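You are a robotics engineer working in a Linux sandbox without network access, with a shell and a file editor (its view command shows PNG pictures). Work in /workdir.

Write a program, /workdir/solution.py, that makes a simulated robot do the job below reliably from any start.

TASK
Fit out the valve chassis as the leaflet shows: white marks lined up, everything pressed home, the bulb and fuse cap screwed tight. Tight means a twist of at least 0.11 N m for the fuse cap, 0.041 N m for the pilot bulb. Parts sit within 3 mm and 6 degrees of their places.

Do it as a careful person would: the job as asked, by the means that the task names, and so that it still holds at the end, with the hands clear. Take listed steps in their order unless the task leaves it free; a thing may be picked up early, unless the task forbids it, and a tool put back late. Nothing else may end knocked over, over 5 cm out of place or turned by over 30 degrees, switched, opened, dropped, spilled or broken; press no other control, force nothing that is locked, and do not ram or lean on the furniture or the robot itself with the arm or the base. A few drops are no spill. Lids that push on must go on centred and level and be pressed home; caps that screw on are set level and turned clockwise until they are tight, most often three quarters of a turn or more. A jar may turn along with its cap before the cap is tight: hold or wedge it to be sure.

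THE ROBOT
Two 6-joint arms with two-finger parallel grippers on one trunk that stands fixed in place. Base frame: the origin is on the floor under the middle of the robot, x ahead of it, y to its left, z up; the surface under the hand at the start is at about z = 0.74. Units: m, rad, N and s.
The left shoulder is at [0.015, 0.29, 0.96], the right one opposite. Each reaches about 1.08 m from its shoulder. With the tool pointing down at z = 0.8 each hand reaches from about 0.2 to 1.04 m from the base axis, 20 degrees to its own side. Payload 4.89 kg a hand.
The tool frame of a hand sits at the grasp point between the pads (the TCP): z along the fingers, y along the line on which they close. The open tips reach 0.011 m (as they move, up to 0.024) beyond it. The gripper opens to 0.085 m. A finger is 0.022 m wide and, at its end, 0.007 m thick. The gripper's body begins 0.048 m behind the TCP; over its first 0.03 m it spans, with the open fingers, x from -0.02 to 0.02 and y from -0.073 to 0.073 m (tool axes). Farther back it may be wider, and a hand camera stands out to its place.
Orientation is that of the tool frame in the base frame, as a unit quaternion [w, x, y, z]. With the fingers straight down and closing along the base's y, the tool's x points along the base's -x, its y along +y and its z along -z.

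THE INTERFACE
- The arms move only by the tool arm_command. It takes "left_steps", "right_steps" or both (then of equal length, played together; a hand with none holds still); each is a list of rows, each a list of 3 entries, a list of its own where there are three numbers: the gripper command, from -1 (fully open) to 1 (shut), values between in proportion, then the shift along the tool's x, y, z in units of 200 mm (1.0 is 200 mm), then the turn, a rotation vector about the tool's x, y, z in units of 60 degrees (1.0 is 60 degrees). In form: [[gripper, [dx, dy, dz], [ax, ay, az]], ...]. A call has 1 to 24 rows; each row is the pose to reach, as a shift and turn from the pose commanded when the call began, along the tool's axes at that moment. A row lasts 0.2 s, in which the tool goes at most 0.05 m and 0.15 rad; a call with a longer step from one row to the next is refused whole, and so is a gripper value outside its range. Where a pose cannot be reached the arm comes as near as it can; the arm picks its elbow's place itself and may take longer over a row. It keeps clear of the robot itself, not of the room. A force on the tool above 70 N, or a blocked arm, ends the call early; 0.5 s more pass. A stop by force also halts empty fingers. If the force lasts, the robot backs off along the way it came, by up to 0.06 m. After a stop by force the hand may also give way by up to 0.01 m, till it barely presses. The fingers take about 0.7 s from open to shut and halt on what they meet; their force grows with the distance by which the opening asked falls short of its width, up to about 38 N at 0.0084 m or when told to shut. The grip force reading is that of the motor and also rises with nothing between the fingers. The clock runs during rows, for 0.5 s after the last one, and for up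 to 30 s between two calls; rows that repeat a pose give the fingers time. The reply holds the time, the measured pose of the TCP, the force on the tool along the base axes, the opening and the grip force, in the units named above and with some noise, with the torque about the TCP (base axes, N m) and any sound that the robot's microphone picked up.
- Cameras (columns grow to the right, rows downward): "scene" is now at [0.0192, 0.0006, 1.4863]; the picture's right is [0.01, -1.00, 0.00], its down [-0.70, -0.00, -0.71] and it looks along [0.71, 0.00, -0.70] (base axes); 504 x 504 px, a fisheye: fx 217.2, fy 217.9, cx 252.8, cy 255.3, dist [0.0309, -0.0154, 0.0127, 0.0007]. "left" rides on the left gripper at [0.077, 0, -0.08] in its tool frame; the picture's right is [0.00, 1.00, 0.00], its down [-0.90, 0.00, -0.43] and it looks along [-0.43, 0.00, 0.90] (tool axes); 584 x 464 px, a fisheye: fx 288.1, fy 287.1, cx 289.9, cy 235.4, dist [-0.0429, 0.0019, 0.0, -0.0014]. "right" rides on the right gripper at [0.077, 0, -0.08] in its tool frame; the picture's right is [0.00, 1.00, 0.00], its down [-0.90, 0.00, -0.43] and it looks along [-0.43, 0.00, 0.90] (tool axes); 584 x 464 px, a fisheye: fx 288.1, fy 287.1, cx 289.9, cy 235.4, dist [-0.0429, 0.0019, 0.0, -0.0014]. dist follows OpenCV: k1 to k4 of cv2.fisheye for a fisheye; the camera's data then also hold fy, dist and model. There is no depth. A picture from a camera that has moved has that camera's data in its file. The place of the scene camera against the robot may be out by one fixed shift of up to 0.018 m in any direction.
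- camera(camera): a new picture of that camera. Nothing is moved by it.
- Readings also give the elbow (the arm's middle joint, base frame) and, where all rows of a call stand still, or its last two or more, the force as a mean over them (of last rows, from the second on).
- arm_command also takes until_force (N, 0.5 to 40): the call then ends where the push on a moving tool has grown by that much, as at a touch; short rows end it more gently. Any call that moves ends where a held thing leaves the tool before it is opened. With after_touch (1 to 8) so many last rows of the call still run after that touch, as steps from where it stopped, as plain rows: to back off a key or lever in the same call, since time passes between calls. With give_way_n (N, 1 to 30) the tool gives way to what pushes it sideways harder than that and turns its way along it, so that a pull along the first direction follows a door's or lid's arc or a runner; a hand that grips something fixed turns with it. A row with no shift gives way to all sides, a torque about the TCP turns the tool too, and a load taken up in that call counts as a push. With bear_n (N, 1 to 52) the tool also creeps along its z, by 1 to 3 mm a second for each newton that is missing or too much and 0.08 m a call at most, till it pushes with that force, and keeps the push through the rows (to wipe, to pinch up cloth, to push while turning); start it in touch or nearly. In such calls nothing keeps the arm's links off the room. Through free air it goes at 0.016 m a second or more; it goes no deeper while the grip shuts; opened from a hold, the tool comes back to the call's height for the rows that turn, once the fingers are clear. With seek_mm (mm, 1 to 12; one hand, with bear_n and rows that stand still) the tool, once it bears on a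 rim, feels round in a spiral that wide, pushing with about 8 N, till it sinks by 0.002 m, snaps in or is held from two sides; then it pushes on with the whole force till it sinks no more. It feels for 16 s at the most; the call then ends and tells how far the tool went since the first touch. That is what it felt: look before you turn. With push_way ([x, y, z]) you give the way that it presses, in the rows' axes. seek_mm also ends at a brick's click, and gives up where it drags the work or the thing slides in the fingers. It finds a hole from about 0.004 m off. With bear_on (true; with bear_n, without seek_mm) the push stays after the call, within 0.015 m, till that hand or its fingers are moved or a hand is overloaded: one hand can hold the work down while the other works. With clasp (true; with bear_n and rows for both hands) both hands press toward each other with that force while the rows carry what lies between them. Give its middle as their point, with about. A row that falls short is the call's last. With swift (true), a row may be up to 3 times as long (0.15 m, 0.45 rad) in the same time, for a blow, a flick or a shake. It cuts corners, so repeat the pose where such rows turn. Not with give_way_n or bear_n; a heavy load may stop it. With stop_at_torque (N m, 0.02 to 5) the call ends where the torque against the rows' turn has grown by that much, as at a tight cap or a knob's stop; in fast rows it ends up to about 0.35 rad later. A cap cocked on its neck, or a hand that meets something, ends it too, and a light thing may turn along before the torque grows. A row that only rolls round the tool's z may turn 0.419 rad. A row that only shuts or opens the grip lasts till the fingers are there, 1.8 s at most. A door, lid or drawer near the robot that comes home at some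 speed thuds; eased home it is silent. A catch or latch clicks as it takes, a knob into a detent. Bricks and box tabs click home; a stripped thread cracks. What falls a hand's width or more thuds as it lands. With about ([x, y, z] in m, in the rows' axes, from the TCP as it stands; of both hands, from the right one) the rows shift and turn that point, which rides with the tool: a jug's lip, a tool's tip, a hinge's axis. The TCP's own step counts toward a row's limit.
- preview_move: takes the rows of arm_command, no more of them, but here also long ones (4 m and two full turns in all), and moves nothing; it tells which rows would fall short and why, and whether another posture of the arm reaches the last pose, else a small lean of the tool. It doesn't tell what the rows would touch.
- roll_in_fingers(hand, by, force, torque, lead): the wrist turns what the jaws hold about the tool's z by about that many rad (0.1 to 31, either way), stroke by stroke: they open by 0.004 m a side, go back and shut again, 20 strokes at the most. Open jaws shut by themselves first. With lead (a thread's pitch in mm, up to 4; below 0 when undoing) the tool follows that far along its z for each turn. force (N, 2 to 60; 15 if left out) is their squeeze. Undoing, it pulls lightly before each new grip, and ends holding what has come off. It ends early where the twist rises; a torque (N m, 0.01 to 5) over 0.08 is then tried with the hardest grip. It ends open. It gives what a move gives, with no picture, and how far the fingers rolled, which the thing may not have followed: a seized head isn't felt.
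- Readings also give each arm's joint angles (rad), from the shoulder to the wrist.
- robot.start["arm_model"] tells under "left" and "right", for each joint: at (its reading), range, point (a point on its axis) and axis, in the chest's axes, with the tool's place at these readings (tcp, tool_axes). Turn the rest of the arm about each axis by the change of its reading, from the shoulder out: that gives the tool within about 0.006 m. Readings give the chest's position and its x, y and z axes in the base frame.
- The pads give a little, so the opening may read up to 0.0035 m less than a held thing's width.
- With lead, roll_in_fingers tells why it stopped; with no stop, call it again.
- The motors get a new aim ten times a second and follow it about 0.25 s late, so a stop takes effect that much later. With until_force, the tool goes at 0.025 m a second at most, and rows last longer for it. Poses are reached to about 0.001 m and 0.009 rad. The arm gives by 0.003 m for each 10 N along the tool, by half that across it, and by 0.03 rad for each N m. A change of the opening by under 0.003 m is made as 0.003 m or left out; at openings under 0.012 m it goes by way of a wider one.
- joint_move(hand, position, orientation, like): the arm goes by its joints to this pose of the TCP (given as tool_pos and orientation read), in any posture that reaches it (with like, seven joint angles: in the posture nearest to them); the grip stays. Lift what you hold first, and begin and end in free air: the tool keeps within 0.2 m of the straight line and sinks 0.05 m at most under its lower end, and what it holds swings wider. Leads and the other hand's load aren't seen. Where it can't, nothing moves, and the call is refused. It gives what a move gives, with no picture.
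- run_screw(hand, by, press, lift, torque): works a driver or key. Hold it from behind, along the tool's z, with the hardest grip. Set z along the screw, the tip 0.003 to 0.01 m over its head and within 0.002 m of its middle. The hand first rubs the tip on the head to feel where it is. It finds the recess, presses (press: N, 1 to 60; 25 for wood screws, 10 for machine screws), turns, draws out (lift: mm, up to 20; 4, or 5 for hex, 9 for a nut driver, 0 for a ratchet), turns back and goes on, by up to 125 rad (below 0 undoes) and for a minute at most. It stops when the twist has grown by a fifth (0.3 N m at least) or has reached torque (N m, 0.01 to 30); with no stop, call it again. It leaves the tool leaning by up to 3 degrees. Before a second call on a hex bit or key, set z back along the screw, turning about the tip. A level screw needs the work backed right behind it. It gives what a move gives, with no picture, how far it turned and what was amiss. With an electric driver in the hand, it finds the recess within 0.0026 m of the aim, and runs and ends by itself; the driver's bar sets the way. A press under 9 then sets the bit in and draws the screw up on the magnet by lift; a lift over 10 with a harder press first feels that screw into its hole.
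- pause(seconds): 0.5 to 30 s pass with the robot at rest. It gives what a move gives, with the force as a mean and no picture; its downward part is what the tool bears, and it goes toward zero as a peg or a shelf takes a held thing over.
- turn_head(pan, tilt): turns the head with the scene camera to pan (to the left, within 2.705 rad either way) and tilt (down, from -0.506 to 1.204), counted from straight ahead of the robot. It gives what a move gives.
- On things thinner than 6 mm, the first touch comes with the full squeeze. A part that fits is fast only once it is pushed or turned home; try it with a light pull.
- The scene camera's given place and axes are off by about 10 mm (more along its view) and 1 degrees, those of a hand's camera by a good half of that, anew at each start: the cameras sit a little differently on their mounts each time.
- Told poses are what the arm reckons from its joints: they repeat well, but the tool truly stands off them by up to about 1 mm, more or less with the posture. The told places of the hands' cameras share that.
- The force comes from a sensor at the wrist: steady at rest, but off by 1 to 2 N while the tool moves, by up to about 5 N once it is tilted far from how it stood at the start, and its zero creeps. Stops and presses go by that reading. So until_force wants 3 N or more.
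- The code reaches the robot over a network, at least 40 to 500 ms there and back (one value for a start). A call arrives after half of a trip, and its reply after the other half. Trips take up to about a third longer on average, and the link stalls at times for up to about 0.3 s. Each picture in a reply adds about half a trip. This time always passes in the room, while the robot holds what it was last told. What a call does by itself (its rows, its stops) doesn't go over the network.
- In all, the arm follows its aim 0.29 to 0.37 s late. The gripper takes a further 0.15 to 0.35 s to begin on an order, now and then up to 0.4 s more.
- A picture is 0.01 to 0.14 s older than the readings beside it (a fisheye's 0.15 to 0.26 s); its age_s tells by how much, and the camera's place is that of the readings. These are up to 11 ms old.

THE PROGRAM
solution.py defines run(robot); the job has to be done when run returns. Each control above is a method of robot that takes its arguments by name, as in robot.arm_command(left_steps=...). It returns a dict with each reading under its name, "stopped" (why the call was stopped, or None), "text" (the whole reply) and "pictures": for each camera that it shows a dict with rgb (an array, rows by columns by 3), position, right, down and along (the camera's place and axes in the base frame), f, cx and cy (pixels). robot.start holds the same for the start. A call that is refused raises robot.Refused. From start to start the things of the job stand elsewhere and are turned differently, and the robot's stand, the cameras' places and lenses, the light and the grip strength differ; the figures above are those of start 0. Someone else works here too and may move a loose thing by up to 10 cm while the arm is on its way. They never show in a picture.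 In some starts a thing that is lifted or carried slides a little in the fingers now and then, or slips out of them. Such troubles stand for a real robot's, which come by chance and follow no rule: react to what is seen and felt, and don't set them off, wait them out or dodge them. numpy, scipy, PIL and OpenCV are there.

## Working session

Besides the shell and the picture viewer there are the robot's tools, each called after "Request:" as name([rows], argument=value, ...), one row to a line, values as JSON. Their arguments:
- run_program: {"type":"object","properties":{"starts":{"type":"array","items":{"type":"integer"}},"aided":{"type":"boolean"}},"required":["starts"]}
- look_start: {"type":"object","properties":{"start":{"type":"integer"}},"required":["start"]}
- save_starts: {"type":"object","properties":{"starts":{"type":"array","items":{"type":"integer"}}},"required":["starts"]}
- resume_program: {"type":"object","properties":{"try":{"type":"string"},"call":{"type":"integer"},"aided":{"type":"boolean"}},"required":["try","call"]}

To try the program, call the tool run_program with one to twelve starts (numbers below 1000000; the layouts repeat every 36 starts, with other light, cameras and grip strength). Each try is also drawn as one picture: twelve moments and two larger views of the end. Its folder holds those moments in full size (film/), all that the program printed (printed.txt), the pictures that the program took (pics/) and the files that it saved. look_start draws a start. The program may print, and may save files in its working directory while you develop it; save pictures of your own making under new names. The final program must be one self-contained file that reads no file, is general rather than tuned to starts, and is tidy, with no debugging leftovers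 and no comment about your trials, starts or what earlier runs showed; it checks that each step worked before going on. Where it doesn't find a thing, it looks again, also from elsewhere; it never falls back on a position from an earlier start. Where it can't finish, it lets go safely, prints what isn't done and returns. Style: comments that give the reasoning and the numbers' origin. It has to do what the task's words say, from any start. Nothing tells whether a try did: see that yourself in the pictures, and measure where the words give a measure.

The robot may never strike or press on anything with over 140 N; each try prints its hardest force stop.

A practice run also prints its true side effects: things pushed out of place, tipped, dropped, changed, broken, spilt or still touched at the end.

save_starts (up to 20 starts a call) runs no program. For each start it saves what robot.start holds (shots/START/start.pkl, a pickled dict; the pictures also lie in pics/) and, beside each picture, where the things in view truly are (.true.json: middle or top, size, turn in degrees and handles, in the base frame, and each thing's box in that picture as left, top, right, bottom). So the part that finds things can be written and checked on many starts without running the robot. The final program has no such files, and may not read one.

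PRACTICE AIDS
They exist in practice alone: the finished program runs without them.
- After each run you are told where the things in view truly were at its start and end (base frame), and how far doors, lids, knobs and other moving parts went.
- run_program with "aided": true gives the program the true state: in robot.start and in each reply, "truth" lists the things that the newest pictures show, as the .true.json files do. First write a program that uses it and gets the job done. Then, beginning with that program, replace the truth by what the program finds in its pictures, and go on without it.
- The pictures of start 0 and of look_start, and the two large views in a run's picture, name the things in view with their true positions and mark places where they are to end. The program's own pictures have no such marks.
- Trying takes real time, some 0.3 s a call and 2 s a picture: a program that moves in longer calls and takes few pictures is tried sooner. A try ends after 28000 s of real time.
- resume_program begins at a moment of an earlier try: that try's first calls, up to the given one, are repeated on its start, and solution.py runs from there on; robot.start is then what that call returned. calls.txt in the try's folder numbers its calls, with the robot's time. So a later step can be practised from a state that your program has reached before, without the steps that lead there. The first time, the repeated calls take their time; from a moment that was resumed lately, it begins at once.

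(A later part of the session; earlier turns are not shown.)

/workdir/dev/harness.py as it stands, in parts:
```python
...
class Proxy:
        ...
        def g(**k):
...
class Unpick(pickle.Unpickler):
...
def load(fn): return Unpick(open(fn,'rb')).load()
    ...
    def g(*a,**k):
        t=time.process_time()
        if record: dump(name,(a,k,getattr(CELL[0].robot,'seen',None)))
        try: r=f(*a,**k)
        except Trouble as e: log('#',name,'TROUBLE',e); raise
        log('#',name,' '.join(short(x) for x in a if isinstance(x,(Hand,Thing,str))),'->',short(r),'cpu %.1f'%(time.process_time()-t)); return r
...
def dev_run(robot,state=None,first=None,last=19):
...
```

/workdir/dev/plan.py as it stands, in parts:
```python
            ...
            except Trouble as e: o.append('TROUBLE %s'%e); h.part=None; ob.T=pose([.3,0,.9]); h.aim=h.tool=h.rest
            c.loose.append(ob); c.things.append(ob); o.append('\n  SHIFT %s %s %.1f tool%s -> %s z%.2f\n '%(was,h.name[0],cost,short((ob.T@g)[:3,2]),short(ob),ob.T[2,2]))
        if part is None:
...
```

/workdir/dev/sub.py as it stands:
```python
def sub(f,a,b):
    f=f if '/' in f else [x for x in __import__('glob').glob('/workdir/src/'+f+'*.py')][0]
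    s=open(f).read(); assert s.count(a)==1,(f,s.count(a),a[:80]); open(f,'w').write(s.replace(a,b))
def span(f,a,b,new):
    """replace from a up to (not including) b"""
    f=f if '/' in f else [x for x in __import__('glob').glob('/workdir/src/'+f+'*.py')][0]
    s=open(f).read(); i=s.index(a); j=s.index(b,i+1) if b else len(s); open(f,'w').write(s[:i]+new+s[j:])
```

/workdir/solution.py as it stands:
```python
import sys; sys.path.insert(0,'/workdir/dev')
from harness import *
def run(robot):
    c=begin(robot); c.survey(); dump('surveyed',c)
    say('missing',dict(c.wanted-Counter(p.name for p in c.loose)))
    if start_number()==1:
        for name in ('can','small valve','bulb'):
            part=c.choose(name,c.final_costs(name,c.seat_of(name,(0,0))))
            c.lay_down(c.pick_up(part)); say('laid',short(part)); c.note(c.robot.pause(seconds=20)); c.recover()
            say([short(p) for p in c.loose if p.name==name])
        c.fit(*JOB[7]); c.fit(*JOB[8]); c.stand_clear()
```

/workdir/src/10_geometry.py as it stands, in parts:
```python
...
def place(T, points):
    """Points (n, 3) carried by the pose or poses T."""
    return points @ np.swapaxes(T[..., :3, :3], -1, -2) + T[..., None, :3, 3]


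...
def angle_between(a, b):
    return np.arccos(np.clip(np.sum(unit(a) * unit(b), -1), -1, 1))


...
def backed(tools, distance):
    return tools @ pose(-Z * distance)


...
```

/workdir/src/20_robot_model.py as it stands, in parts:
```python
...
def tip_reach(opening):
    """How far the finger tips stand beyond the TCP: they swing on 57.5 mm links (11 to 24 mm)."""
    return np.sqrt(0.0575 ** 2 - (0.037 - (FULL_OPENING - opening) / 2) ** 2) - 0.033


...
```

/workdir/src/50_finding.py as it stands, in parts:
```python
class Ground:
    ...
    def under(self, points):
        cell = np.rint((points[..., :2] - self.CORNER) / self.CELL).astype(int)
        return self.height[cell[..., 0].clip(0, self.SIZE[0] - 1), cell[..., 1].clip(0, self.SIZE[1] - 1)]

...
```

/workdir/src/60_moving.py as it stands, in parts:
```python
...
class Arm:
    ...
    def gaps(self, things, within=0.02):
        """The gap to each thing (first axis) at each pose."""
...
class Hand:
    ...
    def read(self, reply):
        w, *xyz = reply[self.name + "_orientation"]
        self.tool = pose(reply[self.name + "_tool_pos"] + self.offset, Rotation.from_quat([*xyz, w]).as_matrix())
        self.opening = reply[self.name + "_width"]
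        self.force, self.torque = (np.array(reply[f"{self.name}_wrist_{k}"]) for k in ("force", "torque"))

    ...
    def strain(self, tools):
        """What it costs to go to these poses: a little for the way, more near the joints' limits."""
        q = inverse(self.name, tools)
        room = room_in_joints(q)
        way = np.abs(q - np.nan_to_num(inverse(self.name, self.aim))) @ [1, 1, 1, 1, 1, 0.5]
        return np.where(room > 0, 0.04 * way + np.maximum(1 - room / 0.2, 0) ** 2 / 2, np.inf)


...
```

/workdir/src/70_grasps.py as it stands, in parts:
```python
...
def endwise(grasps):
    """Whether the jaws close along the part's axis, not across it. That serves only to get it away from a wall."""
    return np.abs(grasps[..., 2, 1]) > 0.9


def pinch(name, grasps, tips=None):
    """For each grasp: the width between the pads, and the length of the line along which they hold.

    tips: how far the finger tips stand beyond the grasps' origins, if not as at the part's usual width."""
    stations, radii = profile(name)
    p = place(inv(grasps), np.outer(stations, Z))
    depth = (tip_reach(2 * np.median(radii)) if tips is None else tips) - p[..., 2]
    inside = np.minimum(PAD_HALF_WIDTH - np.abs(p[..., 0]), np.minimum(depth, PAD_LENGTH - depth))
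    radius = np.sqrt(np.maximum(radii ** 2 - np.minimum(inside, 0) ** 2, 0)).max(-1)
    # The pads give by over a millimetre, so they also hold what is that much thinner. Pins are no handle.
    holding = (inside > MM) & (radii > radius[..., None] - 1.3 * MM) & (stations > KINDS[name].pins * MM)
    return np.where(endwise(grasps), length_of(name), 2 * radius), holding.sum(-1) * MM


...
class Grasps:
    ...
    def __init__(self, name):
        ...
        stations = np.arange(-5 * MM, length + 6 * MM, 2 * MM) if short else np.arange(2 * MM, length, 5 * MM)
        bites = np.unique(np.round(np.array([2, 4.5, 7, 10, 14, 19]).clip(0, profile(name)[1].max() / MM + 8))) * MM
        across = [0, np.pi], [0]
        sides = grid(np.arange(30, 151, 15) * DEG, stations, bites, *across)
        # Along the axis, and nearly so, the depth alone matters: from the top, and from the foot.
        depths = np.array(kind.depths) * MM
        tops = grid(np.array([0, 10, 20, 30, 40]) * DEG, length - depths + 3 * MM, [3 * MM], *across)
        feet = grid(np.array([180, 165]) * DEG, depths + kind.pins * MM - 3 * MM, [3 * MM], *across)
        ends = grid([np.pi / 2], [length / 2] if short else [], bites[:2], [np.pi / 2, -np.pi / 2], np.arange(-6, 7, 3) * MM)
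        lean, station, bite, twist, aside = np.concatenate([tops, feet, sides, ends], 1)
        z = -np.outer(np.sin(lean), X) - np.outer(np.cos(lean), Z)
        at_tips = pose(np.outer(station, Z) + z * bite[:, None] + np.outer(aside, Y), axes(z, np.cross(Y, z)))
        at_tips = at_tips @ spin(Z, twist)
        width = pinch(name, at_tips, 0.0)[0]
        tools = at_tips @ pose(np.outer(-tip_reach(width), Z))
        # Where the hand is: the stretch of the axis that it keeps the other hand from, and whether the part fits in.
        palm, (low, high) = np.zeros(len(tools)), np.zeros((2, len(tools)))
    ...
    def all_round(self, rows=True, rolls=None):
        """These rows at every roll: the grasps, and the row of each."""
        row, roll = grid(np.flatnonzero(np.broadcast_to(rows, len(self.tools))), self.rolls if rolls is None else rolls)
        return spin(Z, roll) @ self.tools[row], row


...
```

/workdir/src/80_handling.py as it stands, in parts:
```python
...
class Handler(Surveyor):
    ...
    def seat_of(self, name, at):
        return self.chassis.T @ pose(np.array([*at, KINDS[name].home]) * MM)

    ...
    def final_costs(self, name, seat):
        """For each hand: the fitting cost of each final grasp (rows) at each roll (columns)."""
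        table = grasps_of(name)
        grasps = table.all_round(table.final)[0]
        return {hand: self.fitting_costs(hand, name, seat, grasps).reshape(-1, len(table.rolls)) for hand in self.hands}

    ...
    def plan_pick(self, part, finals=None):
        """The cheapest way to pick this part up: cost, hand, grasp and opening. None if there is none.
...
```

```bash
cd /workdir && export OMP_NUM_THREADS=1 OPENBLAS_NUM_THREADS=1 && sed -i 's/            c.loose.append(ob); c.things.append(ob);/            ob.T[2,3]+=0.004; c.loose.append(ob); c.things.append(ob);/' dev/plan.py && cat > tmp/t.py <<'E'
import sys,glob; sys.path.insert(0,'/workdir/dev')
from harness import *
c=load('tmp/st/0011.pkl')
b=[t for t in c.loose if t.name=='bulb'][0]
print('plan at start',c.plan_pick(b)[::3] if c.plan_pick(b) else None, c.plan_pick(b,c.final_costs('bulb',c.seat_of(*JOB[12]))))
for name,at in JOB[:12]:
    p=[t for t in c.loose if t.name==name][0]; c.loose.remove(p); p.T=c.seat_of(name,at); c.fitted.append(p)
print('bulb in chassis frame',(inv(c.chassis.T)@b.T).round(3))
board=[t for t in c.things if t.name=='board'][0]; print((inv(board.T)@b.T).round(4))
table=grasps_of('bulb'); g,row=table.all_round(rolls=np.arange(0,360,7.5)*DEG); tools=b.T@g; w=table.width[row]
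tilt=angle_between(tools[:,:3,2],-Z)
tips = CORNERS[1::2] * np.stack([PAD_HALF_WIDTH + 0 * w, w / 2, tip_reach(w)], 1)[:, None]; tips=place(tools,tips)
keep=(tilt<62*DEG)&np.all(tips[...,2]>c.ground.under(tips)+0.8*MM,1)
print(keep.sum(),(keep&endwise(g)).sum())
oth=[t for t in c.things if t is not b]
res=[]
for h in c.hands:
  for i in np.flatnonzero(keep):
    if not np.isfinite(h.strain(tools[i])): continue
    gp=Arm(h.name,np.array([backed(tools[i],d) for d in (0,.015,.04)]),w[i]+0.005).gaps(oth,0.006).min(1)
    res.append((gp.min(),h.name,endwise(g[i]),oth[gp.argmin()].name if gp.argmin()<len(oth) else '',np.degrees(tilt[i]),g[i,:3,3].round(4),g[i,:3,2].round(2)))
res.sort(key=lambda r:-r[0])
for r in res[:8]+[r for r in res if r[2]][:6]: print(r)
E
python3 tmp/t.py
```

```text
plan at start None None
bulb in chassis frame [[-0.008  0.917  0.4    0.198]
 [ 0.018  0.4   -0.916  0.03 ]
 [-1.    -0.    -0.02   0.006]
 [ 0.     0.     0.     1.   ]]
[[ 0.018  0.4   -0.916  0.041]
 [ 0.008 -0.917 -0.4    0.111]
 [-1.    -0.    -0.02   0.006]
 [ 0.     0.     0.     1.   ]]
382 34
(np.float64(-0.0009842943721397462), 'left', np.True_, 'board', np.float64(1.1543750577992498), array([-0.02 , -0.006,  0.013]), array([ 1., -0., -0.]))
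(np.float64(-0.0009842943721397462), 'right', np.True_, 'board', np.float64(1.1543750577992498), array([-0.02 , -0.006,  0.013]), array([ 1., -0., -0.]))
(np.float64(-0.001000422820518987), 'left', np.True_, 'board', np.float64(1.1543750577992498), array([-0.022, -0.006,  0.013]), array([ 1., -0., -0.]))
(np.float64(-0.001000422820518987), 'right', np.True_, 'board', np.float64(1.1543750577992498), array([-0.022, -0.006,  0.013]), array([ 1., -0., -0.]))
(np.float64(-0.0015947949394712474), 'left', np.False_, 'board', np.float64(7.58838031320548), array([-0.02 ,  0.003,  0.001]), array([ 0.99, -0.13, -0.  ]))
(np.float64(-0.0015947949394712474), 'left', np.False_, 'board', np.float64(7.58838031320548), array([-0.02 ,  0.003,  0.001]), array([ 0.99, -0.13, -0.  ]))
(np.float64(-0.0015947949394712474), 'right', np.False_, 'board', np.float64(7.58838031320548), array([-0.02 ,  0.003,  0.001]), array([ 0.99, -0.13, -0.  ]))
(np.float64(-0.0015947949394712474), 'right', np.False_, 'board', np.float64(7.58838031320548), array([-0.02 ,  0.003,  0.001]), array([ 0.99, -0.13, -0.  ]))
(np.float64(-0.0009842943721397462), 'left', np.True_, 'board', np.float64(1.1543750577992498), array([-0.02 , -0.006,  0.013]), array([ 1., -0., -0.]))
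(np.float64(-0.0009842943721397462), 'right', np.True_, 'board', np.float64(1.1543750577992498), array([-0.02 , -0.006,  0.013]), array([ 1., -0., -0.]))
(np.float64(-0.001000422820518987), 'left', np.True_, 'board', np.float64(1.1543750577992498), array([-0.022, -0.006,  0.013]), array([ 1., -0., -0.]))
(np.float64(-0.001000422820518987), 'right', np.True_, 'board', np.float64(1.1543750577992498), array([-0.022, -0.006,  0.013]), array([ 1., -0., -0.]))
(np.float64(-0.0016461925966989727), 'left', np.True_, 'board', np.float64(7.58838031320548), array([-0.021, -0.003,  0.013]), array([ 0.99, -0.13, -0.  ]))
(np.float64(-0.0016461925966989727), 'right', np.True_, 'board', np.float64(7.58838031320548), array([-0.021, -0.003,  0.013]), array([ 0.99, -0.13, -0.  ]))
```

```bash
cd /workdir && export OMP_NUM_THREADS=1 OPENBLAS_NUM_THREADS=1 && cat > tmp/e.py <<'E'
import sys; sys.path.insert(0,'/workdir/dev')
from sub import *
span('70',"    inside = np.minimum(PAD_HALF_WIDTH","    return np.where(endwise","""    beyond = np.stack([np.abs(p[..., 0]) - PAD_HALF_WIDTH, np.maximum(-depth, depth - PAD_LENGTH)], -1)
    # A slice whose middle is beyond the pads may still meet them farther out, where it is thinner.
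    out = (np.maximum(beyond - MM, 0) / (np.abs(grasps[..., None, 2, 2::-2]) + 0.01)).max(-1)
    radius = np.sqrt(np.maximum(radii ** 2 - out ** 2, 0)).max(-1)
    # The pads give by over a millimetre, so they also hold what is that much thinner. Pins are no handle.
    holding = (beyond.max(-1) < -MM) & (radii > radius[..., None] - 1.3 * MM) & (stations > KINDS[name].pins * MM)
""")
sub('70',"np.arange(-6, 7, 3) * MM","np.arange(-9, 10, 3) * MM")
E
cat > tmp/t2.py <<'E'
import sys,glob; sys.path.insert(0,'/workdir/dev')
from harness import *
for n in KINDS:
    t=grasps_of(n); print(n,len(t.tools),t.final.sum(),np.unique((t.width*1000).round()),(t.width[t.final][::2]*1000).round(1),t.cost[t.final][::2].round(1))
E
python3 tmp/t2.py > tmp/before.txt; python3 tmp/e.py; python3 tmp/t2.py > tmp/after.txt; diff tmp/before.txt tmp/after.txt | cut -c1-220; python3 tmp/t.py | head -1
```

```text
1c1
< rectifier 1496 20 [25. 26. 27. 32. 33. 34. 35. 36. 37. 38. 39.] [38.8 38.8 38.8 38.8 38.8 38.8 38.8 38.8 38.8 38.8] [0. 0. 0. 0. 0. 0. 0. 0. 0. 0.]
---
> rectifier 1498 20 [25. 26. 27. 28. 32. 33. 34. 35. 36. 37. 38. 39.] [38.8 38.8 38.8 38.8 38.8 38.8 38.8 38.8 38.8 38.8] [0. 0. 0. 0. 0. 0. 0. 0. 0. 0.]
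3,5c3,5
< output valve 1558 20 [29. 30. 31. 32.] [29. 29. 29. 29. 29. 29. 29. 29. 29. 29.] [0.  0.1 0.  0.1 0.  0.1 0.1 0.1 0.1 0.1]
< small valve 1198 20 [26. 27. 28. 29.] [26. 26. 26. 26. 26. 26. 26. 26. 26. 26.] [0.  0.1 0.  0.1 0.  0.1 0.  0.1 0.  0.1]
< coil 1264 20 [32.] [32.2 32.  32.2 32.  32.2 32.  32.2 32.  32.2 32. ] [0.  0.1 0.  0.1 0.  0.2 0.  0.2 0.1 0.2]
---
> output valve 1562 20 [29. 30. 31. 32.] [29. 29. 29. 29. 29. 29. 29. 29. 29. 29.] [0.  0.1 0.  0.1 0.  0.1 0.1 0.1 0.1 0.1]
> small valve 1200 20 [26. 27. 28. 29.] [26. 26. 26. 26. 26. 26. 26. 26. 26. 26.] [0.  0.1 0.  0.1 0.  0.1 0.  0.1 0.  0.1]
> coil 1264 20 [32.] [32.2 32.  32.2 32.  32.2 32.  32.2 32.  32.2 32.1] [0.  0.1 0.  0.1 0.  0.2 0.  0.2 0.1 0.2]
7,12c7,12
< bulb 1482 30 [10. 12. 27.] [12. 12. 12. 12. 12. 12. 12. 12. 12. 12. 12. 12. 12. 12. 12.] [0.  0.  0.  0.  0.  0.  0.  0.  0.1 0.  0.  0.1 0.  0.  0. ]
< fuse 1948 20 [ 6. 32.] [6. 6. 6. 6. 6. 6. 6. 6. 6. 6.] [0.  0.2 0.  0.2 0.  0.2 0.  0.2 0.  0.1]
< hood 2432 30 [20. 21. 34.] [20. 20. 20. 20. 20. 20. 20. 20. 20. 20. 20. 20. 20. 20. 20.] [0.  0.  0.3 0.  0.  0.3 0.  0.  0.3 0.  0.  0.3 0.  0.  0.2]
< fuse cap 1700 30 [20. 21.] [20. 20. 20. 20. 20. 20. 20. 20. 20. 20. 20. 20. 20. 20. 20.] [0.  0.  0.3 0.  0.  0.3 0.  0.  0.3 0.  0.  0.3 0.  0.  0.1]
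< small knob 1582 30 [18. 25.] [25. 25. 25. 25. 25. 25. 25. 25. 25. 25. 25. 25. 25. 25. 25.] [0.  0.1 0.5 0.  0.1 0.3 0.  0.1 0.3 0.  0.1 0.3 0.  0.  0.3]
< tuning knob 1582 30 [18. 33.] [33.4 33.4 33.4 33.4 33.4 33.4 33.4 33.4 33.4 33.4 33.4 33.4 33.4 33.4 33.4] [0.  0.1 0.3 0.  0.1 0.3 0.  0.1 0.3 0.  0.1 0.3 0.  0.  0.3]
---
> bulb 1522 30 [ 8.  9. 10. 12. 27.] [12. 12. 12. 12. 12. 12. 12. 12. 12. 12. 12. 12. 12. 12. 12.] [0.  0.  0.  0.  0.  0.  0.  0.  0.1 0.  0.  0.1 0.  0.  0. ]
> fuse 1956 20 [ 6. 32.] [6. 6. 6. 6. 6. 6. 6. 6. 6. 6.] [0.  0.2 0.  0.2 0.  0.2 0.  0.2 0.  0.1]
> hood 2440 30 [20. 21. 34.] [20. 20. 20. 20. 20. 20. 20. 20. 20. 20. 20. 20. 20. 20. 20.] [0.  0.  0.3 0.  0.  0.3 0.  0.  0.3 0.  0.  0.3 0.  0.  0.2]
> fuse cap 1708 30 [20. 21.] [20. 20. 20. 20. 20. 20. 20. 20. 20. 20. 20. 20. 20. 20. 20.] [0.  0.  0.3 0.  0.  0.3 0.  0.  0.3 0.  0.  0.3 0.  0.  0.1]
> small knob 1590 30 [18. 25.] [25. 25. 25. 25. 25. 25. 25. 25. 25. 25. 25. 25. 25. 25. 25.] [0.  0.1 0.5 0.  0.1 0.3 0.  0.1 0.3 0.  0.1 0.3 0.  0.  0.3]
> tuning knob 1590 30 [18. 33.] [33.4 33.4 33.4 33.4 33.4 33.4 33.4 33.4 33.4 33.4 33.4 33.4 33.4 33.4 33.4] [0.  0.1 0.3 0.  0.1 0.3 0.  0.1 0.3 0.  0.1 0.3 0.  0.  0.3]
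plan at start (np.float64(1.9751653723720985), np.float64(0.013000000000000001)) (np.float64(3.012656557673807), <core.Hand object at 0x7f4fbb2dcc20>, array([[-0.   ,  0.   ,  1.   , -0.022],
```

```bash
cd /workdir && cat > src/00_head.py <<'E'
"""Fit out the valve chassis as its leaflet shows.

The two hand cameras are calibrated on the chassis, and every part on the bench is found by
fitting its shape to the pictures. Then, in the leaflet's order, each part is picked up, measured
in the hand by the other hand's camera (its white mark too), handed over until it is held by its
top, and felt into its seat. It is pressed until it snaps or screwed until the twist stops the
wrist, and a touch on its top checks that it is home. After a trouble the program looks again and
goes on from what it finds.
"""

E
cat > dev/build.py <<'E'
import glob
s=''.join(open(f).read() for f in sorted(glob.glob('/workdir/src/[0-9]*.py')))
open('/workdir/solution.py','w').write(s); compile(s,'solution.py','exec')
L=s.split('\n'); print(len(L),'lines; long:',[(i+1,len(l)) for i,l in enumerate(L) if len(l)>120])
E
cat > dev/stub.py <<'E'
import sys; sys.path.insert(0,'/workdir/dev')
from harness import *
def run(robot): dev_run(robot)
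E
python3 dev/build.py; cp dev/stub.py solution.py
```

```text
2461 lines; long: [(404, 121), (497, 121), (757, 123), (1002, 123), (1138, 121), (1530, 126), (1965, 125), (2007, 121), (2034, 147), (2054, 122), (2156, 123), (2252, 121), (2272, 123)]
```

Request:
run_program(starts=[11,14,13,18,3,9], aided=true)

```text
start 11: the program ran to its end; ended at 2818 s after 1298 calls; force stops 0; side effects: none; picture: runs/023_start11/film.png
truly, at the start (base frame, m): valve chassis middle [0.633, 0.03, 0.787], turned -90.0 degrees; long fuse middle [0.557, -0.218, 0.76], turned -90.0 degrees; rectifier valve middle [0.767, 0.378, 0.758], turned -159.0 degrees; smoothing capacitor middle [0.623, 0.278, 0.788], turned -150.0 degrees; output valve middle [0.46, 0.43, 0.755], turned 148.0 degrees; output valve middle [0.758, 0.25, 0.755], turned -52.0 degrees; small valve middle [0.701, 0.53, 0.754], turned 140.0 degrees; small valve middle [0.451, 0.293, 0.754], turned -149.0 degrees; small valve middle [0.457, 0.14, 0.754], turned 180.0 degrees; coil module middle [0.801, 0.155, 0.756], turned 63.0 degrees; coil module middle [0.594, 0.484, 0.756], turned -43.0 degrees; screening can middle [0.532, -0.429, 0.759], turned 149.0 degrees; screening can middle [0.494, -0.162, 0.759], turned -8.0 degrees; screening can middle [0.767, -0.367, 0.758], turned -57.0 degrees; pilot bulb middle [0.652, -0.173, 0.746], turned 26.0 degrees; fuse cap middle [0.607, -0.329, 0.766], turned 126.0 degrees
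truly, at the end (base frame, m): valve chassis middle [0.633, 0.03, 0.787], turned -90.0 degrees; rectifier valve middle [0.699, 0.092, 0.832], turned -90.0 degrees; smoothing capacitor middle [0.699, 0.03, 0.823], turned -90.0 degrees; output valve middle [0.699, -0.094, 0.828], turned -90.0 degrees; output valve middle [0.699, -0.032, 0.828], turned -90.0 degrees; coil module middle [0.633, -0.032, 0.819], turned -90.0 degrees; coil module middle [0.633, 0.092, 0.819], turned -90.0 degrees; screening can middle [0.633, 0.03, 0.821], turned -60.0 degrees; screening can middle [0.632, 0.154, 0.821], turned 45.0 degrees; screening can middle [0.633, -0.094, 0.821], turned -90.0 degrees; fuse cap middle [0.566, 0.158, 0.804], turned -146.0 degrees; bulb hood middle [0.566, 0.098, 0.802], turned -106.0 degrees; small knob middle [0.567, 0.03, 0.793], turned 29.0 degrees; small knob middle [0.567, -0.032, 0.793], turned -177.0 degrees; tuning knob middle [0.567, -0.094, 0.793], turned -31.0 degrees; valve holder middle [0.623, 0.34, 0.75], turned -90.0 degrees
bulb: a bulb had to be shifted first
bulb: the jaws shut to 0 mm on the bulb of 8 mm
bulb: the bulb left the left hand
fuse: the fuse stopped -2.5 mm from its seat's rim
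small knob: the small knob stopped -2.3 mm from its seat's rim
small knob: the small knob stopped -2.9 mm from its seat's rim
tuning knob: the tuning knob stopped -2.8 mm from its seat's rim
tuning knob: the tuning knob stopped -2.2 mm from its seat's rim
tuning knob: the tuning knob stopped -3.0 mm from its seat's rim
tuning knob: the tuning knob stopped -2.8 mm from its seat's rim
tuning knob: the tuning knob stopped -2.7 mm from its seat's rim

start 14: the program ran to its end; ended at 2387 s after 1222 calls; force stops 0; side effects: none; picture: runs/023_start14/film.png
truly, at the start (base frame, m): valve chassis middle [0.761, -0.053, 0.787], turned -177.0 degrees; long fuse middle [0.711, -0.273, 0.76], turned -88.0 degrees; rectifier valve middle [0.71, 0.467, 0.758], turned 57.0 degrees; smoothing capacitor middle [0.608, 0.3, 0.756], turned -149.0 degrees; output valve middle [0.641, 0.152, 0.755], turned 178.0 degrees; output valve middle [0.638, 0.357, 0.755], turned -166.0 degrees; small valve middle [0.916, 0.469, 0.754], turned -70.0 degrees; small valve middle [0.748, 0.113, 0.754], turned 9.0 degrees; small valve middle [0.849, 0.127, 0.754], turned 154.0 degrees; coil module middle [0.988, 0.312, 0.756], turned -75.0 degrees; coil module middle [0.896, 0.223, 0.76], turned 22.0 degrees; screening can middle [0.654, -0.338, 0.759], turned 159.0 degrees; screening can middle [0.786, -0.475, 0.759], turned 15.0 degrees; screening can middle [0.913, -0.447, 0.759], turned -113.0 degrees; pilot bulb middle [0.883, -0.298, 0.746], turned -7.0 degrees; fuse cap middle [0.834, -0.283, 0.766], turned 139.0 degrees
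truly, at the end (base frame, m): valve chassis middle [0.761, -0.053, 0.787], turned -177.0 degrees; rectifier valve middle [0.826, -0.116, 0.832], turned -177.0 degrees; smoothing capacitor middle [0.764, -0.119, 0.824], turned -177.0 degrees; output valve middle [0.64, -0.126, 0.829], turned -177.0 degrees; output valve middle [0.702, -0.121, 0.829], turned -177.0 degrees; coil module middle [0.699, -0.056, 0.819], turned -177.0 degrees; coil module middle [0.823, -0.05, 0.819], turned -177.0 degrees; screening can middle [0.885, -0.047, 0.821], turned -101.0 degrees; screening can middle [0.637, -0.059, 0.821], turned 3.0 degrees; screening can middle [0.761, -0.053, 0.821], turned -147.0 degrees; small knob middle [0.696, 0.01, 0.793], turned -127.0 degrees; tuning knob middle [0.634, 0.007, 0.793], turned -86.0 degrees; fittings holder middle [0.779, -0.332, 0.748], turned -88.0 degrees
bulb: a bulb had to be shifted first
small knob: the small knob stopped -2.5 mm from its seat's rim
small knob: the small knob stopped -2.1 mm from its seat's rim

start 13: the program ran to its end; ended at 2706 s after 1264 calls; force stops 0; side effects: none; picture: runs/023_start13/film.png
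truly, at the start (base frame, m): valve chassis middle [0.733, -0.12, 0.787], turned -90.0 degrees; long fuse middle [0.754, -0.358, 0.76], turned -109.0 degrees; rectifier valve middle [0.568, 0.147, 0.758], turned 104.0 degrees; smoothing capacitor middle [0.912, 0.033, 0.756], turned -19.0 degrees; output valve middle [0.837, 0.34, 0.755], turned 46.0 degrees; output valve middle [0.871, 0.259, 0.755], turned -144.0 degrees; small valve middle [0.547, 0.216, 0.754], turned 94.0 degrees; small valve middle [0.565, -0.06, 0.754], turned -113.0 degrees; small valve middle [0.888, 0.151, 0.754], turned -65.0 degrees; coil module middle [0.61, 0.218, 0.765], turned 92.0 degrees; coil module middle [0.67, 0.313, 0.756], turned 10.0 degrees; screening can middle [0.972, -0.414, 0.759], turned -20.0 degrees; screening can middle [0.875, -0.242, 0.759], turned -87.0 degrees; screening can middle [0.873, -0.589, 0.759], turned 176.0 degrees; pilot bulb middle [0.571, -0.539, 0.746], turned 71.0 degrees; fuse cap middle [0.776, -0.379, 0.766], turned 169.0 degrees
truly, at the end (base frame, m): valve chassis middle [0.733, -0.12, 0.787], turned -90.0 degrees; rectifier valve middle [0.799, -0.058, 0.832], turned -91.0 degrees; smoothing capacitor middle [0.799, -0.12, 0.823], turned -92.0 degrees; output valve middle [0.799, -0.182, 0.828], turned -91.0 degrees; output valve middle [0.799, -0.244, 0.828], turned -91.0 degrees; coil module middle [0.733, -0.058, 0.819], turned -90.0 degrees; coil module middle [0.733, -0.182, 0.819], turned -90.0 degrees; screening can middle [0.733, -0.12, 0.821], turned -16.0 degrees; screening can middle [0.733, -0.244, 0.821], turned 0.0 degrees; screening can middle [0.733, 0.004, 0.821], turned -14.0 degrees; fuse cap middle [0.667,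 0.008, 0.804], turned 166.0 degrees; bulb hood middle [0.667, -0.052, 0.802], turned -98.0 degrees; small knob middle [0.667, -0.182, 0.793], turned -118.0 degrees; small knob middle [0.667, -0.12, 0.793], turned 150.0 degrees; tuning knob middle [0.667, -0.244, 0.793], turned -105.0 degrees; fittings holder middle [0.795, -0.439, 0.748], turned -109.0 degrees
small valve: a coil had to be shifted first
can: stopped on the way: a pose was out of reach
small knob: the small knob stopped -2.3 mm from its seat's rim
small knob: the small knob didn't find its way in
small knob: the small knob didn't find its way in
tuning knob: the tuning knob stopped -2.1 mm from its seat's rim

start 18: the program ran to its end; ended at 2737 s after 1264 calls; force stops 0; side effects: none; picture: runs/023_start18/film.png
truly, at the start (base frame, m): valve chassis middle [0.833, 0.03, 0.787], turned -90.0 degrees; long fuse middle [0.757, -0.218, 0.76], turned -90.0 degrees; rectifier valve middle [1.028, 0.372, 0.758], turned 148.0 degrees; smoothing capacitor middle [0.685, 0.327, 0.756], turned 21.0 degrees; output valve middle [0.692, 0.267, 0.787], turned -163.0 degrees; output valve middle [0.658, 0.119, 0.755], turned -131.0 degrees; small valve middle [0.643, 0.223, 0.754], turned 170.0 degrees; small valve middle [0.971, 0.277, 0.754], turned 128.0 degrees; small valve middle [0.658, 0.421, 0.754], turned -171.0 degrees; coil module middle [0.725, 0.478, 0.756], turned -86.0 degrees; coil module middle [0.776, 0.492, 0.756], turned 114.0 degrees; screening can middle [0.815, -0.197, 0.775], turned 96.0 degrees; screening can middle [0.945, -0.311, 0.759], turned -84.0 degrees; screening can middle [0.661, -0.239, 0.759], turned -6.0 degrees; fuse cap middle [0.697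, -0.287, 0.75], turned -33.0 degrees; bulb hood middle [0.781, -0.247, 0.766], turned 8.0 degrees
truly, at the end (base frame, m): valve chassis middle [0.833, 0.03, 0.787], turned -90.0 degrees; rectifier valve middle [0.899, 0.092, 0.833], turned -89.0 degrees; smoothing capacitor middle [0.899, 0.03, 0.823], turned -90.0 degrees; output valve middle [0.899, -0.094, 0.828], turned -89.0 degrees; output valve middle [0.899, -0.032, 0.828], turned -90.0 degrees; coil module middle [0.833, 0.092, 0.819], turned -90.0 degrees; coil module middle [0.833, -0.032, 0.819], turned -90.0 degrees; screening can middle [0.832, 0.154, 0.821], turned -60.0 degrees; screening can middle [0.833, -0.094, 0.821], turned 104.0 degrees; screening can middle [0.833, 0.03, 0.821], turned 75.0 degrees; fuse cap middle [0.766, 0.158, 0.804], turned 142.0 degrees; bulb hood middle [0.767, 0.098, 0.802], turned -16.0 degrees; small knob middle [0.767, -0.032, 0.793], turned 83.0 degrees; small knob middle [0.767, 0.03, 0.793], turned 37.0 degrees; tuning knob middle [0.767, -0.094, 0.793], turned 178.0 degrees
capacitor: the capacitor has moved
capacitor: the capacitor has moved
capacitor: the capacitor has moved
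capacitor: the capacitor has moved
capacitor: the capacitor has moved
capacitor: the capacitor has moved
capacitor: the capacitor has moved
capacitor: the capacitor has moved
can: the can didn't find its way in
small knob: the small knob stopped -2.1 mm from its seat's rim
small knob: the small knob stopped -2.2 mm from its seat's rim

start 3: the program ran to its end; ended at 2591 s after 1297 calls; force stops 0; side effects: none; picture: runs/023_start3/film.png
truly, at the start (base frame, m): valve chassis middle [0.68, 0.024, 0.787], turned 180.0 degrees; long fuse middle [0.624, -0.218, 0.76], turned -89.0 degrees; rectifier valve middle [0.867, 0.276, 0.759], turned -89.0 degrees; smoothing capacitor middle [0.553, 0.196, 0.756], turned -29.0 degrees; output valve middle [0.576, 0.514, 0.755], turned -175.0 degrees; output valve middle [0.879, 0.482, 0.755], turned -131.0 degrees; small valve middle [0.67, 0.183, 0.754], turned 177.0 degrees; small valve middle [0.767, 0.526, 0.754], turned 135.0 degrees; small valve middle [0.801, 0.172, 0.754], turned 55.0 degrees; coil module middle [0.566, 0.402, 0.756], turned 67.0 degrees; coil module middle [0.93, 0.359, 0.756], turned 130.0 degrees; screening can middle [0.521, -0.315, 0.759], turned -27.0 degrees; screening can middle [0.916, -0.289, 0.759], turned -30.0 degrees; screening can middle [0.532, -0.245, 0.758], turned -62.0 degrees; pilot bulb middle [0.963, -0.212, 0.746], turned -9.0 degrees; fuse cap middle [0.637, -0.335, 0.766], turned 25.0 degrees
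truly, at the end (base frame, m): valve chassis middle [0.679, 0.024, 0.787], turned 180.0 degrees; rectifier valve middle [0.741, -0.042, 0.833], turned -180.0 degrees; smoothing capacitor middle [0.679, -0.042, 0.823], turned 179.0 degrees; output valve middle [0.617, -0.041, 0.829], turned 179.0 degrees; output valve middle [0.555, -0.041, 0.829], turned 179.0 degrees; coil module middle [0.741, 0.024, 0.82], turned 179.0 degrees; coil module middle [0.617, 0.024, 0.819], turned 180.0 degrees; screening can middle [0.679, 0.024, 0.821], turned -63.0 degrees; screening can middle [0.803, 0.024, 0.821], turned 26.0 degrees; screening can middle [0.555, 0.025, 0.821], turned 59.0 degrees; fuse cap middle [0.807, 0.09, 0.804], turned 31.0 degrees; bulb hood middle [0.747, 0.09, 0.802], turned 60.0 degrees; small knob middle [0.617, 0.091, 0.793], turned -81.0 degrees; small knob middle [0.679, 0.09, 0.793], turned -93.0 degrees; tuning knob middle [0.555, 0.091, 0.793], turned 1.0 degrees; valve holder middle [0.723, 0.34, 0.75], turned -90.0 degrees
rectifier: stopped on the way: a pose was out of reach
fuse cap: the jaws shut to 0 mm on the fuse cap of 20 mm
fuse cap: the fuse cap isn't as it was seen
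fuse cap: the fuse cap isn't as it was seen
fuse cap: the fuse cap isn't as it was seen
fuse cap: the fuse cap has moved
small knob: the small knob stopped -2.4 mm from its seat's rim
small knob: stopped on the way: a pose was out of reach
small knob: stopped on the way: a pose was out of reach
tuning knob: the tuning knob stopped -2.2 mm from its seat's rim
tuning knob: the tuning knob stopped -3.8 mm from its seat's rim
tuning knob: the tuning knob stopped -2.0 mm from its seat's rim
tuning knob: the tuning knob stopped -2.7 mm from its seat's rim

start 9: the program ran to its end; ended at 2716 s after 1189 calls; force stops 0; side effects: none; picture: runs/023_start9/film.png
truly, at the start (base frame, m): valve chassis middle [0.783, -0.12, 0.787], turned -90.0 degrees; long fuse middle [0.707, -0.368, 0.76], turned -90.0 degrees; rectifier valve middle [0.625, 0.156, 0.758], turned 16.0 degrees; smoothing capacitor middle [0.706, 0.309, 0.756], turned -67.0 degrees; output valve middle [0.988, 0.179, 0.755], turned 170.0 degrees; output valve middle [0.886, 0.096, 0.755], turned -27.0 degrees; small valve middle [0.957, 0.312, 0.754], turned -36.0 degrees; small valve middle [0.811, 0.333, 0.754], turned 27.0 degrees; small valve middle [0.622, 0.051, 0.754], turned -154.0 degrees; coil module middle [0.617, 0.337, 0.756], turned 58.0 degrees; coil module middle [0.823, 0.073, 0.773], turned -5.0 degrees; screening can middle [0.82, -0.487, 0.775], turned -145.0 degrees; screening can middle [0.662, -0.568, 0.759], turned -89.0 degrees; screening can middle [0.646, -0.332, 0.759], turned -85.0 degrees; pilot bulb middle [0.909, -0.32, 0.746], turned 22.0 degrees; fuse cap middle [0.832, -0.563, 0.75], turned 161.0 degrees
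truly, at the end (base frame, m): valve chassis middle [0.783, -0.12, 0.787], turned -90.0 degrees; rectifier valve middle [0.849, -0.058, 0.832], turned -90.0 degrees; smoothing capacitor middle [0.849, -0.12, 0.823], turned -89.0 degrees; output valve middle [0.849, -0.182, 0.828], turned -90.0 degrees; output valve middle [0.849, -0.244, 0.829], turned -91.0 degrees; coil module middle [0.783, -0.058, 0.819], turned -90.0 degrees; coil module middle [0.783, -0.182, 0.819], turned -90.0 degrees; screening can middle [0.783, -0.12, 0.821], turned -30.0 degrees; screening can middle [0.783, 0.004, 0.821], turned -165.0 degrees; screening can middle [0.783, -0.244, 0.821], turned 30.0 degrees; fuse cap middle [0.717, 0.008, 0.804], turned 76.0 degrees; bulb hood middle [0.717, -0.052, 0.802], turned 16.0 degrees; small knob middle [0.717, -0.182, 0.793], turned -83.0 degrees; small knob middle [0.717, -0.12, 0.793], turned -16.0 degrees; tuning knob middle [0.717, -0.244, 0.793], turned -150.0 degrees; fittings holder middle [0.773, -0.43, 0.748], turned -90.0 degrees
output valve: a coil had to be shifted first
tuning knob: the tuning knob stopped -2.7 mm from its seat's rim
tuning knob: the tuning knob stopped -2.1 mm from its seat's rim
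```

```bash
cd /workdir && cat dev/vlog.py && for s in 11 14 13 18 3 9; do echo "== $s"; awk '/## FIT small knob/{f=1} f' runs/023_start$s/log.txt | grep -E "^# foot|TROUBLE|## FIT|# press_top|snap" | grep -v "# put_in" | sed -E 's/^# foot //; s/^# enter TROUBLE.*/T/; s/^## FIT ([a-z]+).*/\n\1:/; s/^[0-9]+ t.*snap.*/SNAP/; s/^# press_top .*-> ([^ ]+).*/ex=\1/; s/^# .*TROUBLE.*/t/' | tr '\n' ' ' | fold -w 230; echo; done
```

```text
"""vlog.py RUNS: one line per part: hands, supports, feet of pecks, snap, excess"""
import sys,re
for run in sys.argv[1:]:
    o=[]
    for l in open('runs/%s/log.txt'%run):
        w=l.split()
        if l.startswith('## FIT'): o.append('\n%s N%s '%(' '.join(w[2:-6])[:9],w[-1]))
        elif l.startswith('# foot'): o.append(w[2]+' ')
        elif l.startswith('# grip_in'): o.append('g%s '%re.search(r'([\d.]+)\) cpu',l)[1][1:4])
        elif l.startswith('# mark_in') and 'None' in l: o.append('nomark ')
        elif l.startswith('# fitted_upright') and o: o.append('c%s '%re.search(r'([\d.]+)\) cpu',l)[1][1:4])
        elif l.startswith('# hand_over') and 'TROUBLE' not in l: o.append('>'+w[4][0].upper()+' ')
        elif l.startswith('# pick_up') and 'TROUBLE' not in l: o.append(w[-3][0].upper()+' ')
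        elif l.startswith('# press_top') and 'TROUBLE' not in l: o.append('x%.1f '%float(w[-3]))
        elif l.startswith('# hole'): o.append('h%.1f '%float(w[-3]))
        elif l.startswith('# roll'): o.append('rT'[w[-3]=='True'])
        elif 'heard' in l: o.append('['+re.search(r"heard: ([^']*)",l)[1][:14]+'] ')
        elif re.match(r'[a-z ]+: ',l): o.append('!'+l.split(': ',1)[1][:26].strip()+'! ')
    print(run,''.join(o))
== 11
 small: 53.7 T 53.1 T 44.2 44.2 SNAP ex=-0.861  small: 44.2 44.2 SNAP ex=-0.961  tuning: 55.4 53.2 T 53.8 T 53.0 T 53.2 T 53.3 T 44.6 44.6 SNAP ex=-0.861 
== 14
 small: 45.9 45.9 SNAP ex=-0.579  small: 53.5 T 53.9 T 45.7 45.7 SNAP ex=-0.379  tuning: 45.4 45.4 SNAP ex=-0.578 
== 13
 small: 54.2 53.7 T 54.7 55.1 56.1 54.9 54.4 55.1 55.3 56.3 55.5 55.7 55.4 56.4 55.8 T 45.4 45.4 SNAP ex=-0.282  small: 55.5 55.2 55.5 56.3 56.2 55.6 54.8 54.5 56.2 56.4 56.0 56.5 55.0 T 44.8 44.8 SNAP ex=-0.482  tuning: 54.4 54.6
 54.6 53.9 T 45.9 45.9 SNAP ex=-0.482 
== 18
 small: 45.7 45.7 SNAP ex=-1.11  small: 53.9 T 53.8 T 45.2 45.2 SNAP ex=-1.01  tuning: 45.3 45.3 SNAP ex=-0.91 
== 3
 small: 44.7 44.7 SNAP ex=-0.886  small: 53.6 T t t 45.5 45.5 SNAP ex=-1.09  tuning: 53.8 T 52.2 T 54.3 54.8 54.6 54.7 54.0 T 53.3 T 44.4 44.4 SNAP ex=-0.986 
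== 9
 small: 45.0 45.0 SNAP ex=-0.722  small: 44.5 44.5 SNAP ex=-0.822  tuning: 53.3 T 55.5 54.6 54.8 54.7 55.5 55.3 55.4 53.9 T 44.6 44.6 SNAP ex=-0.822 
```

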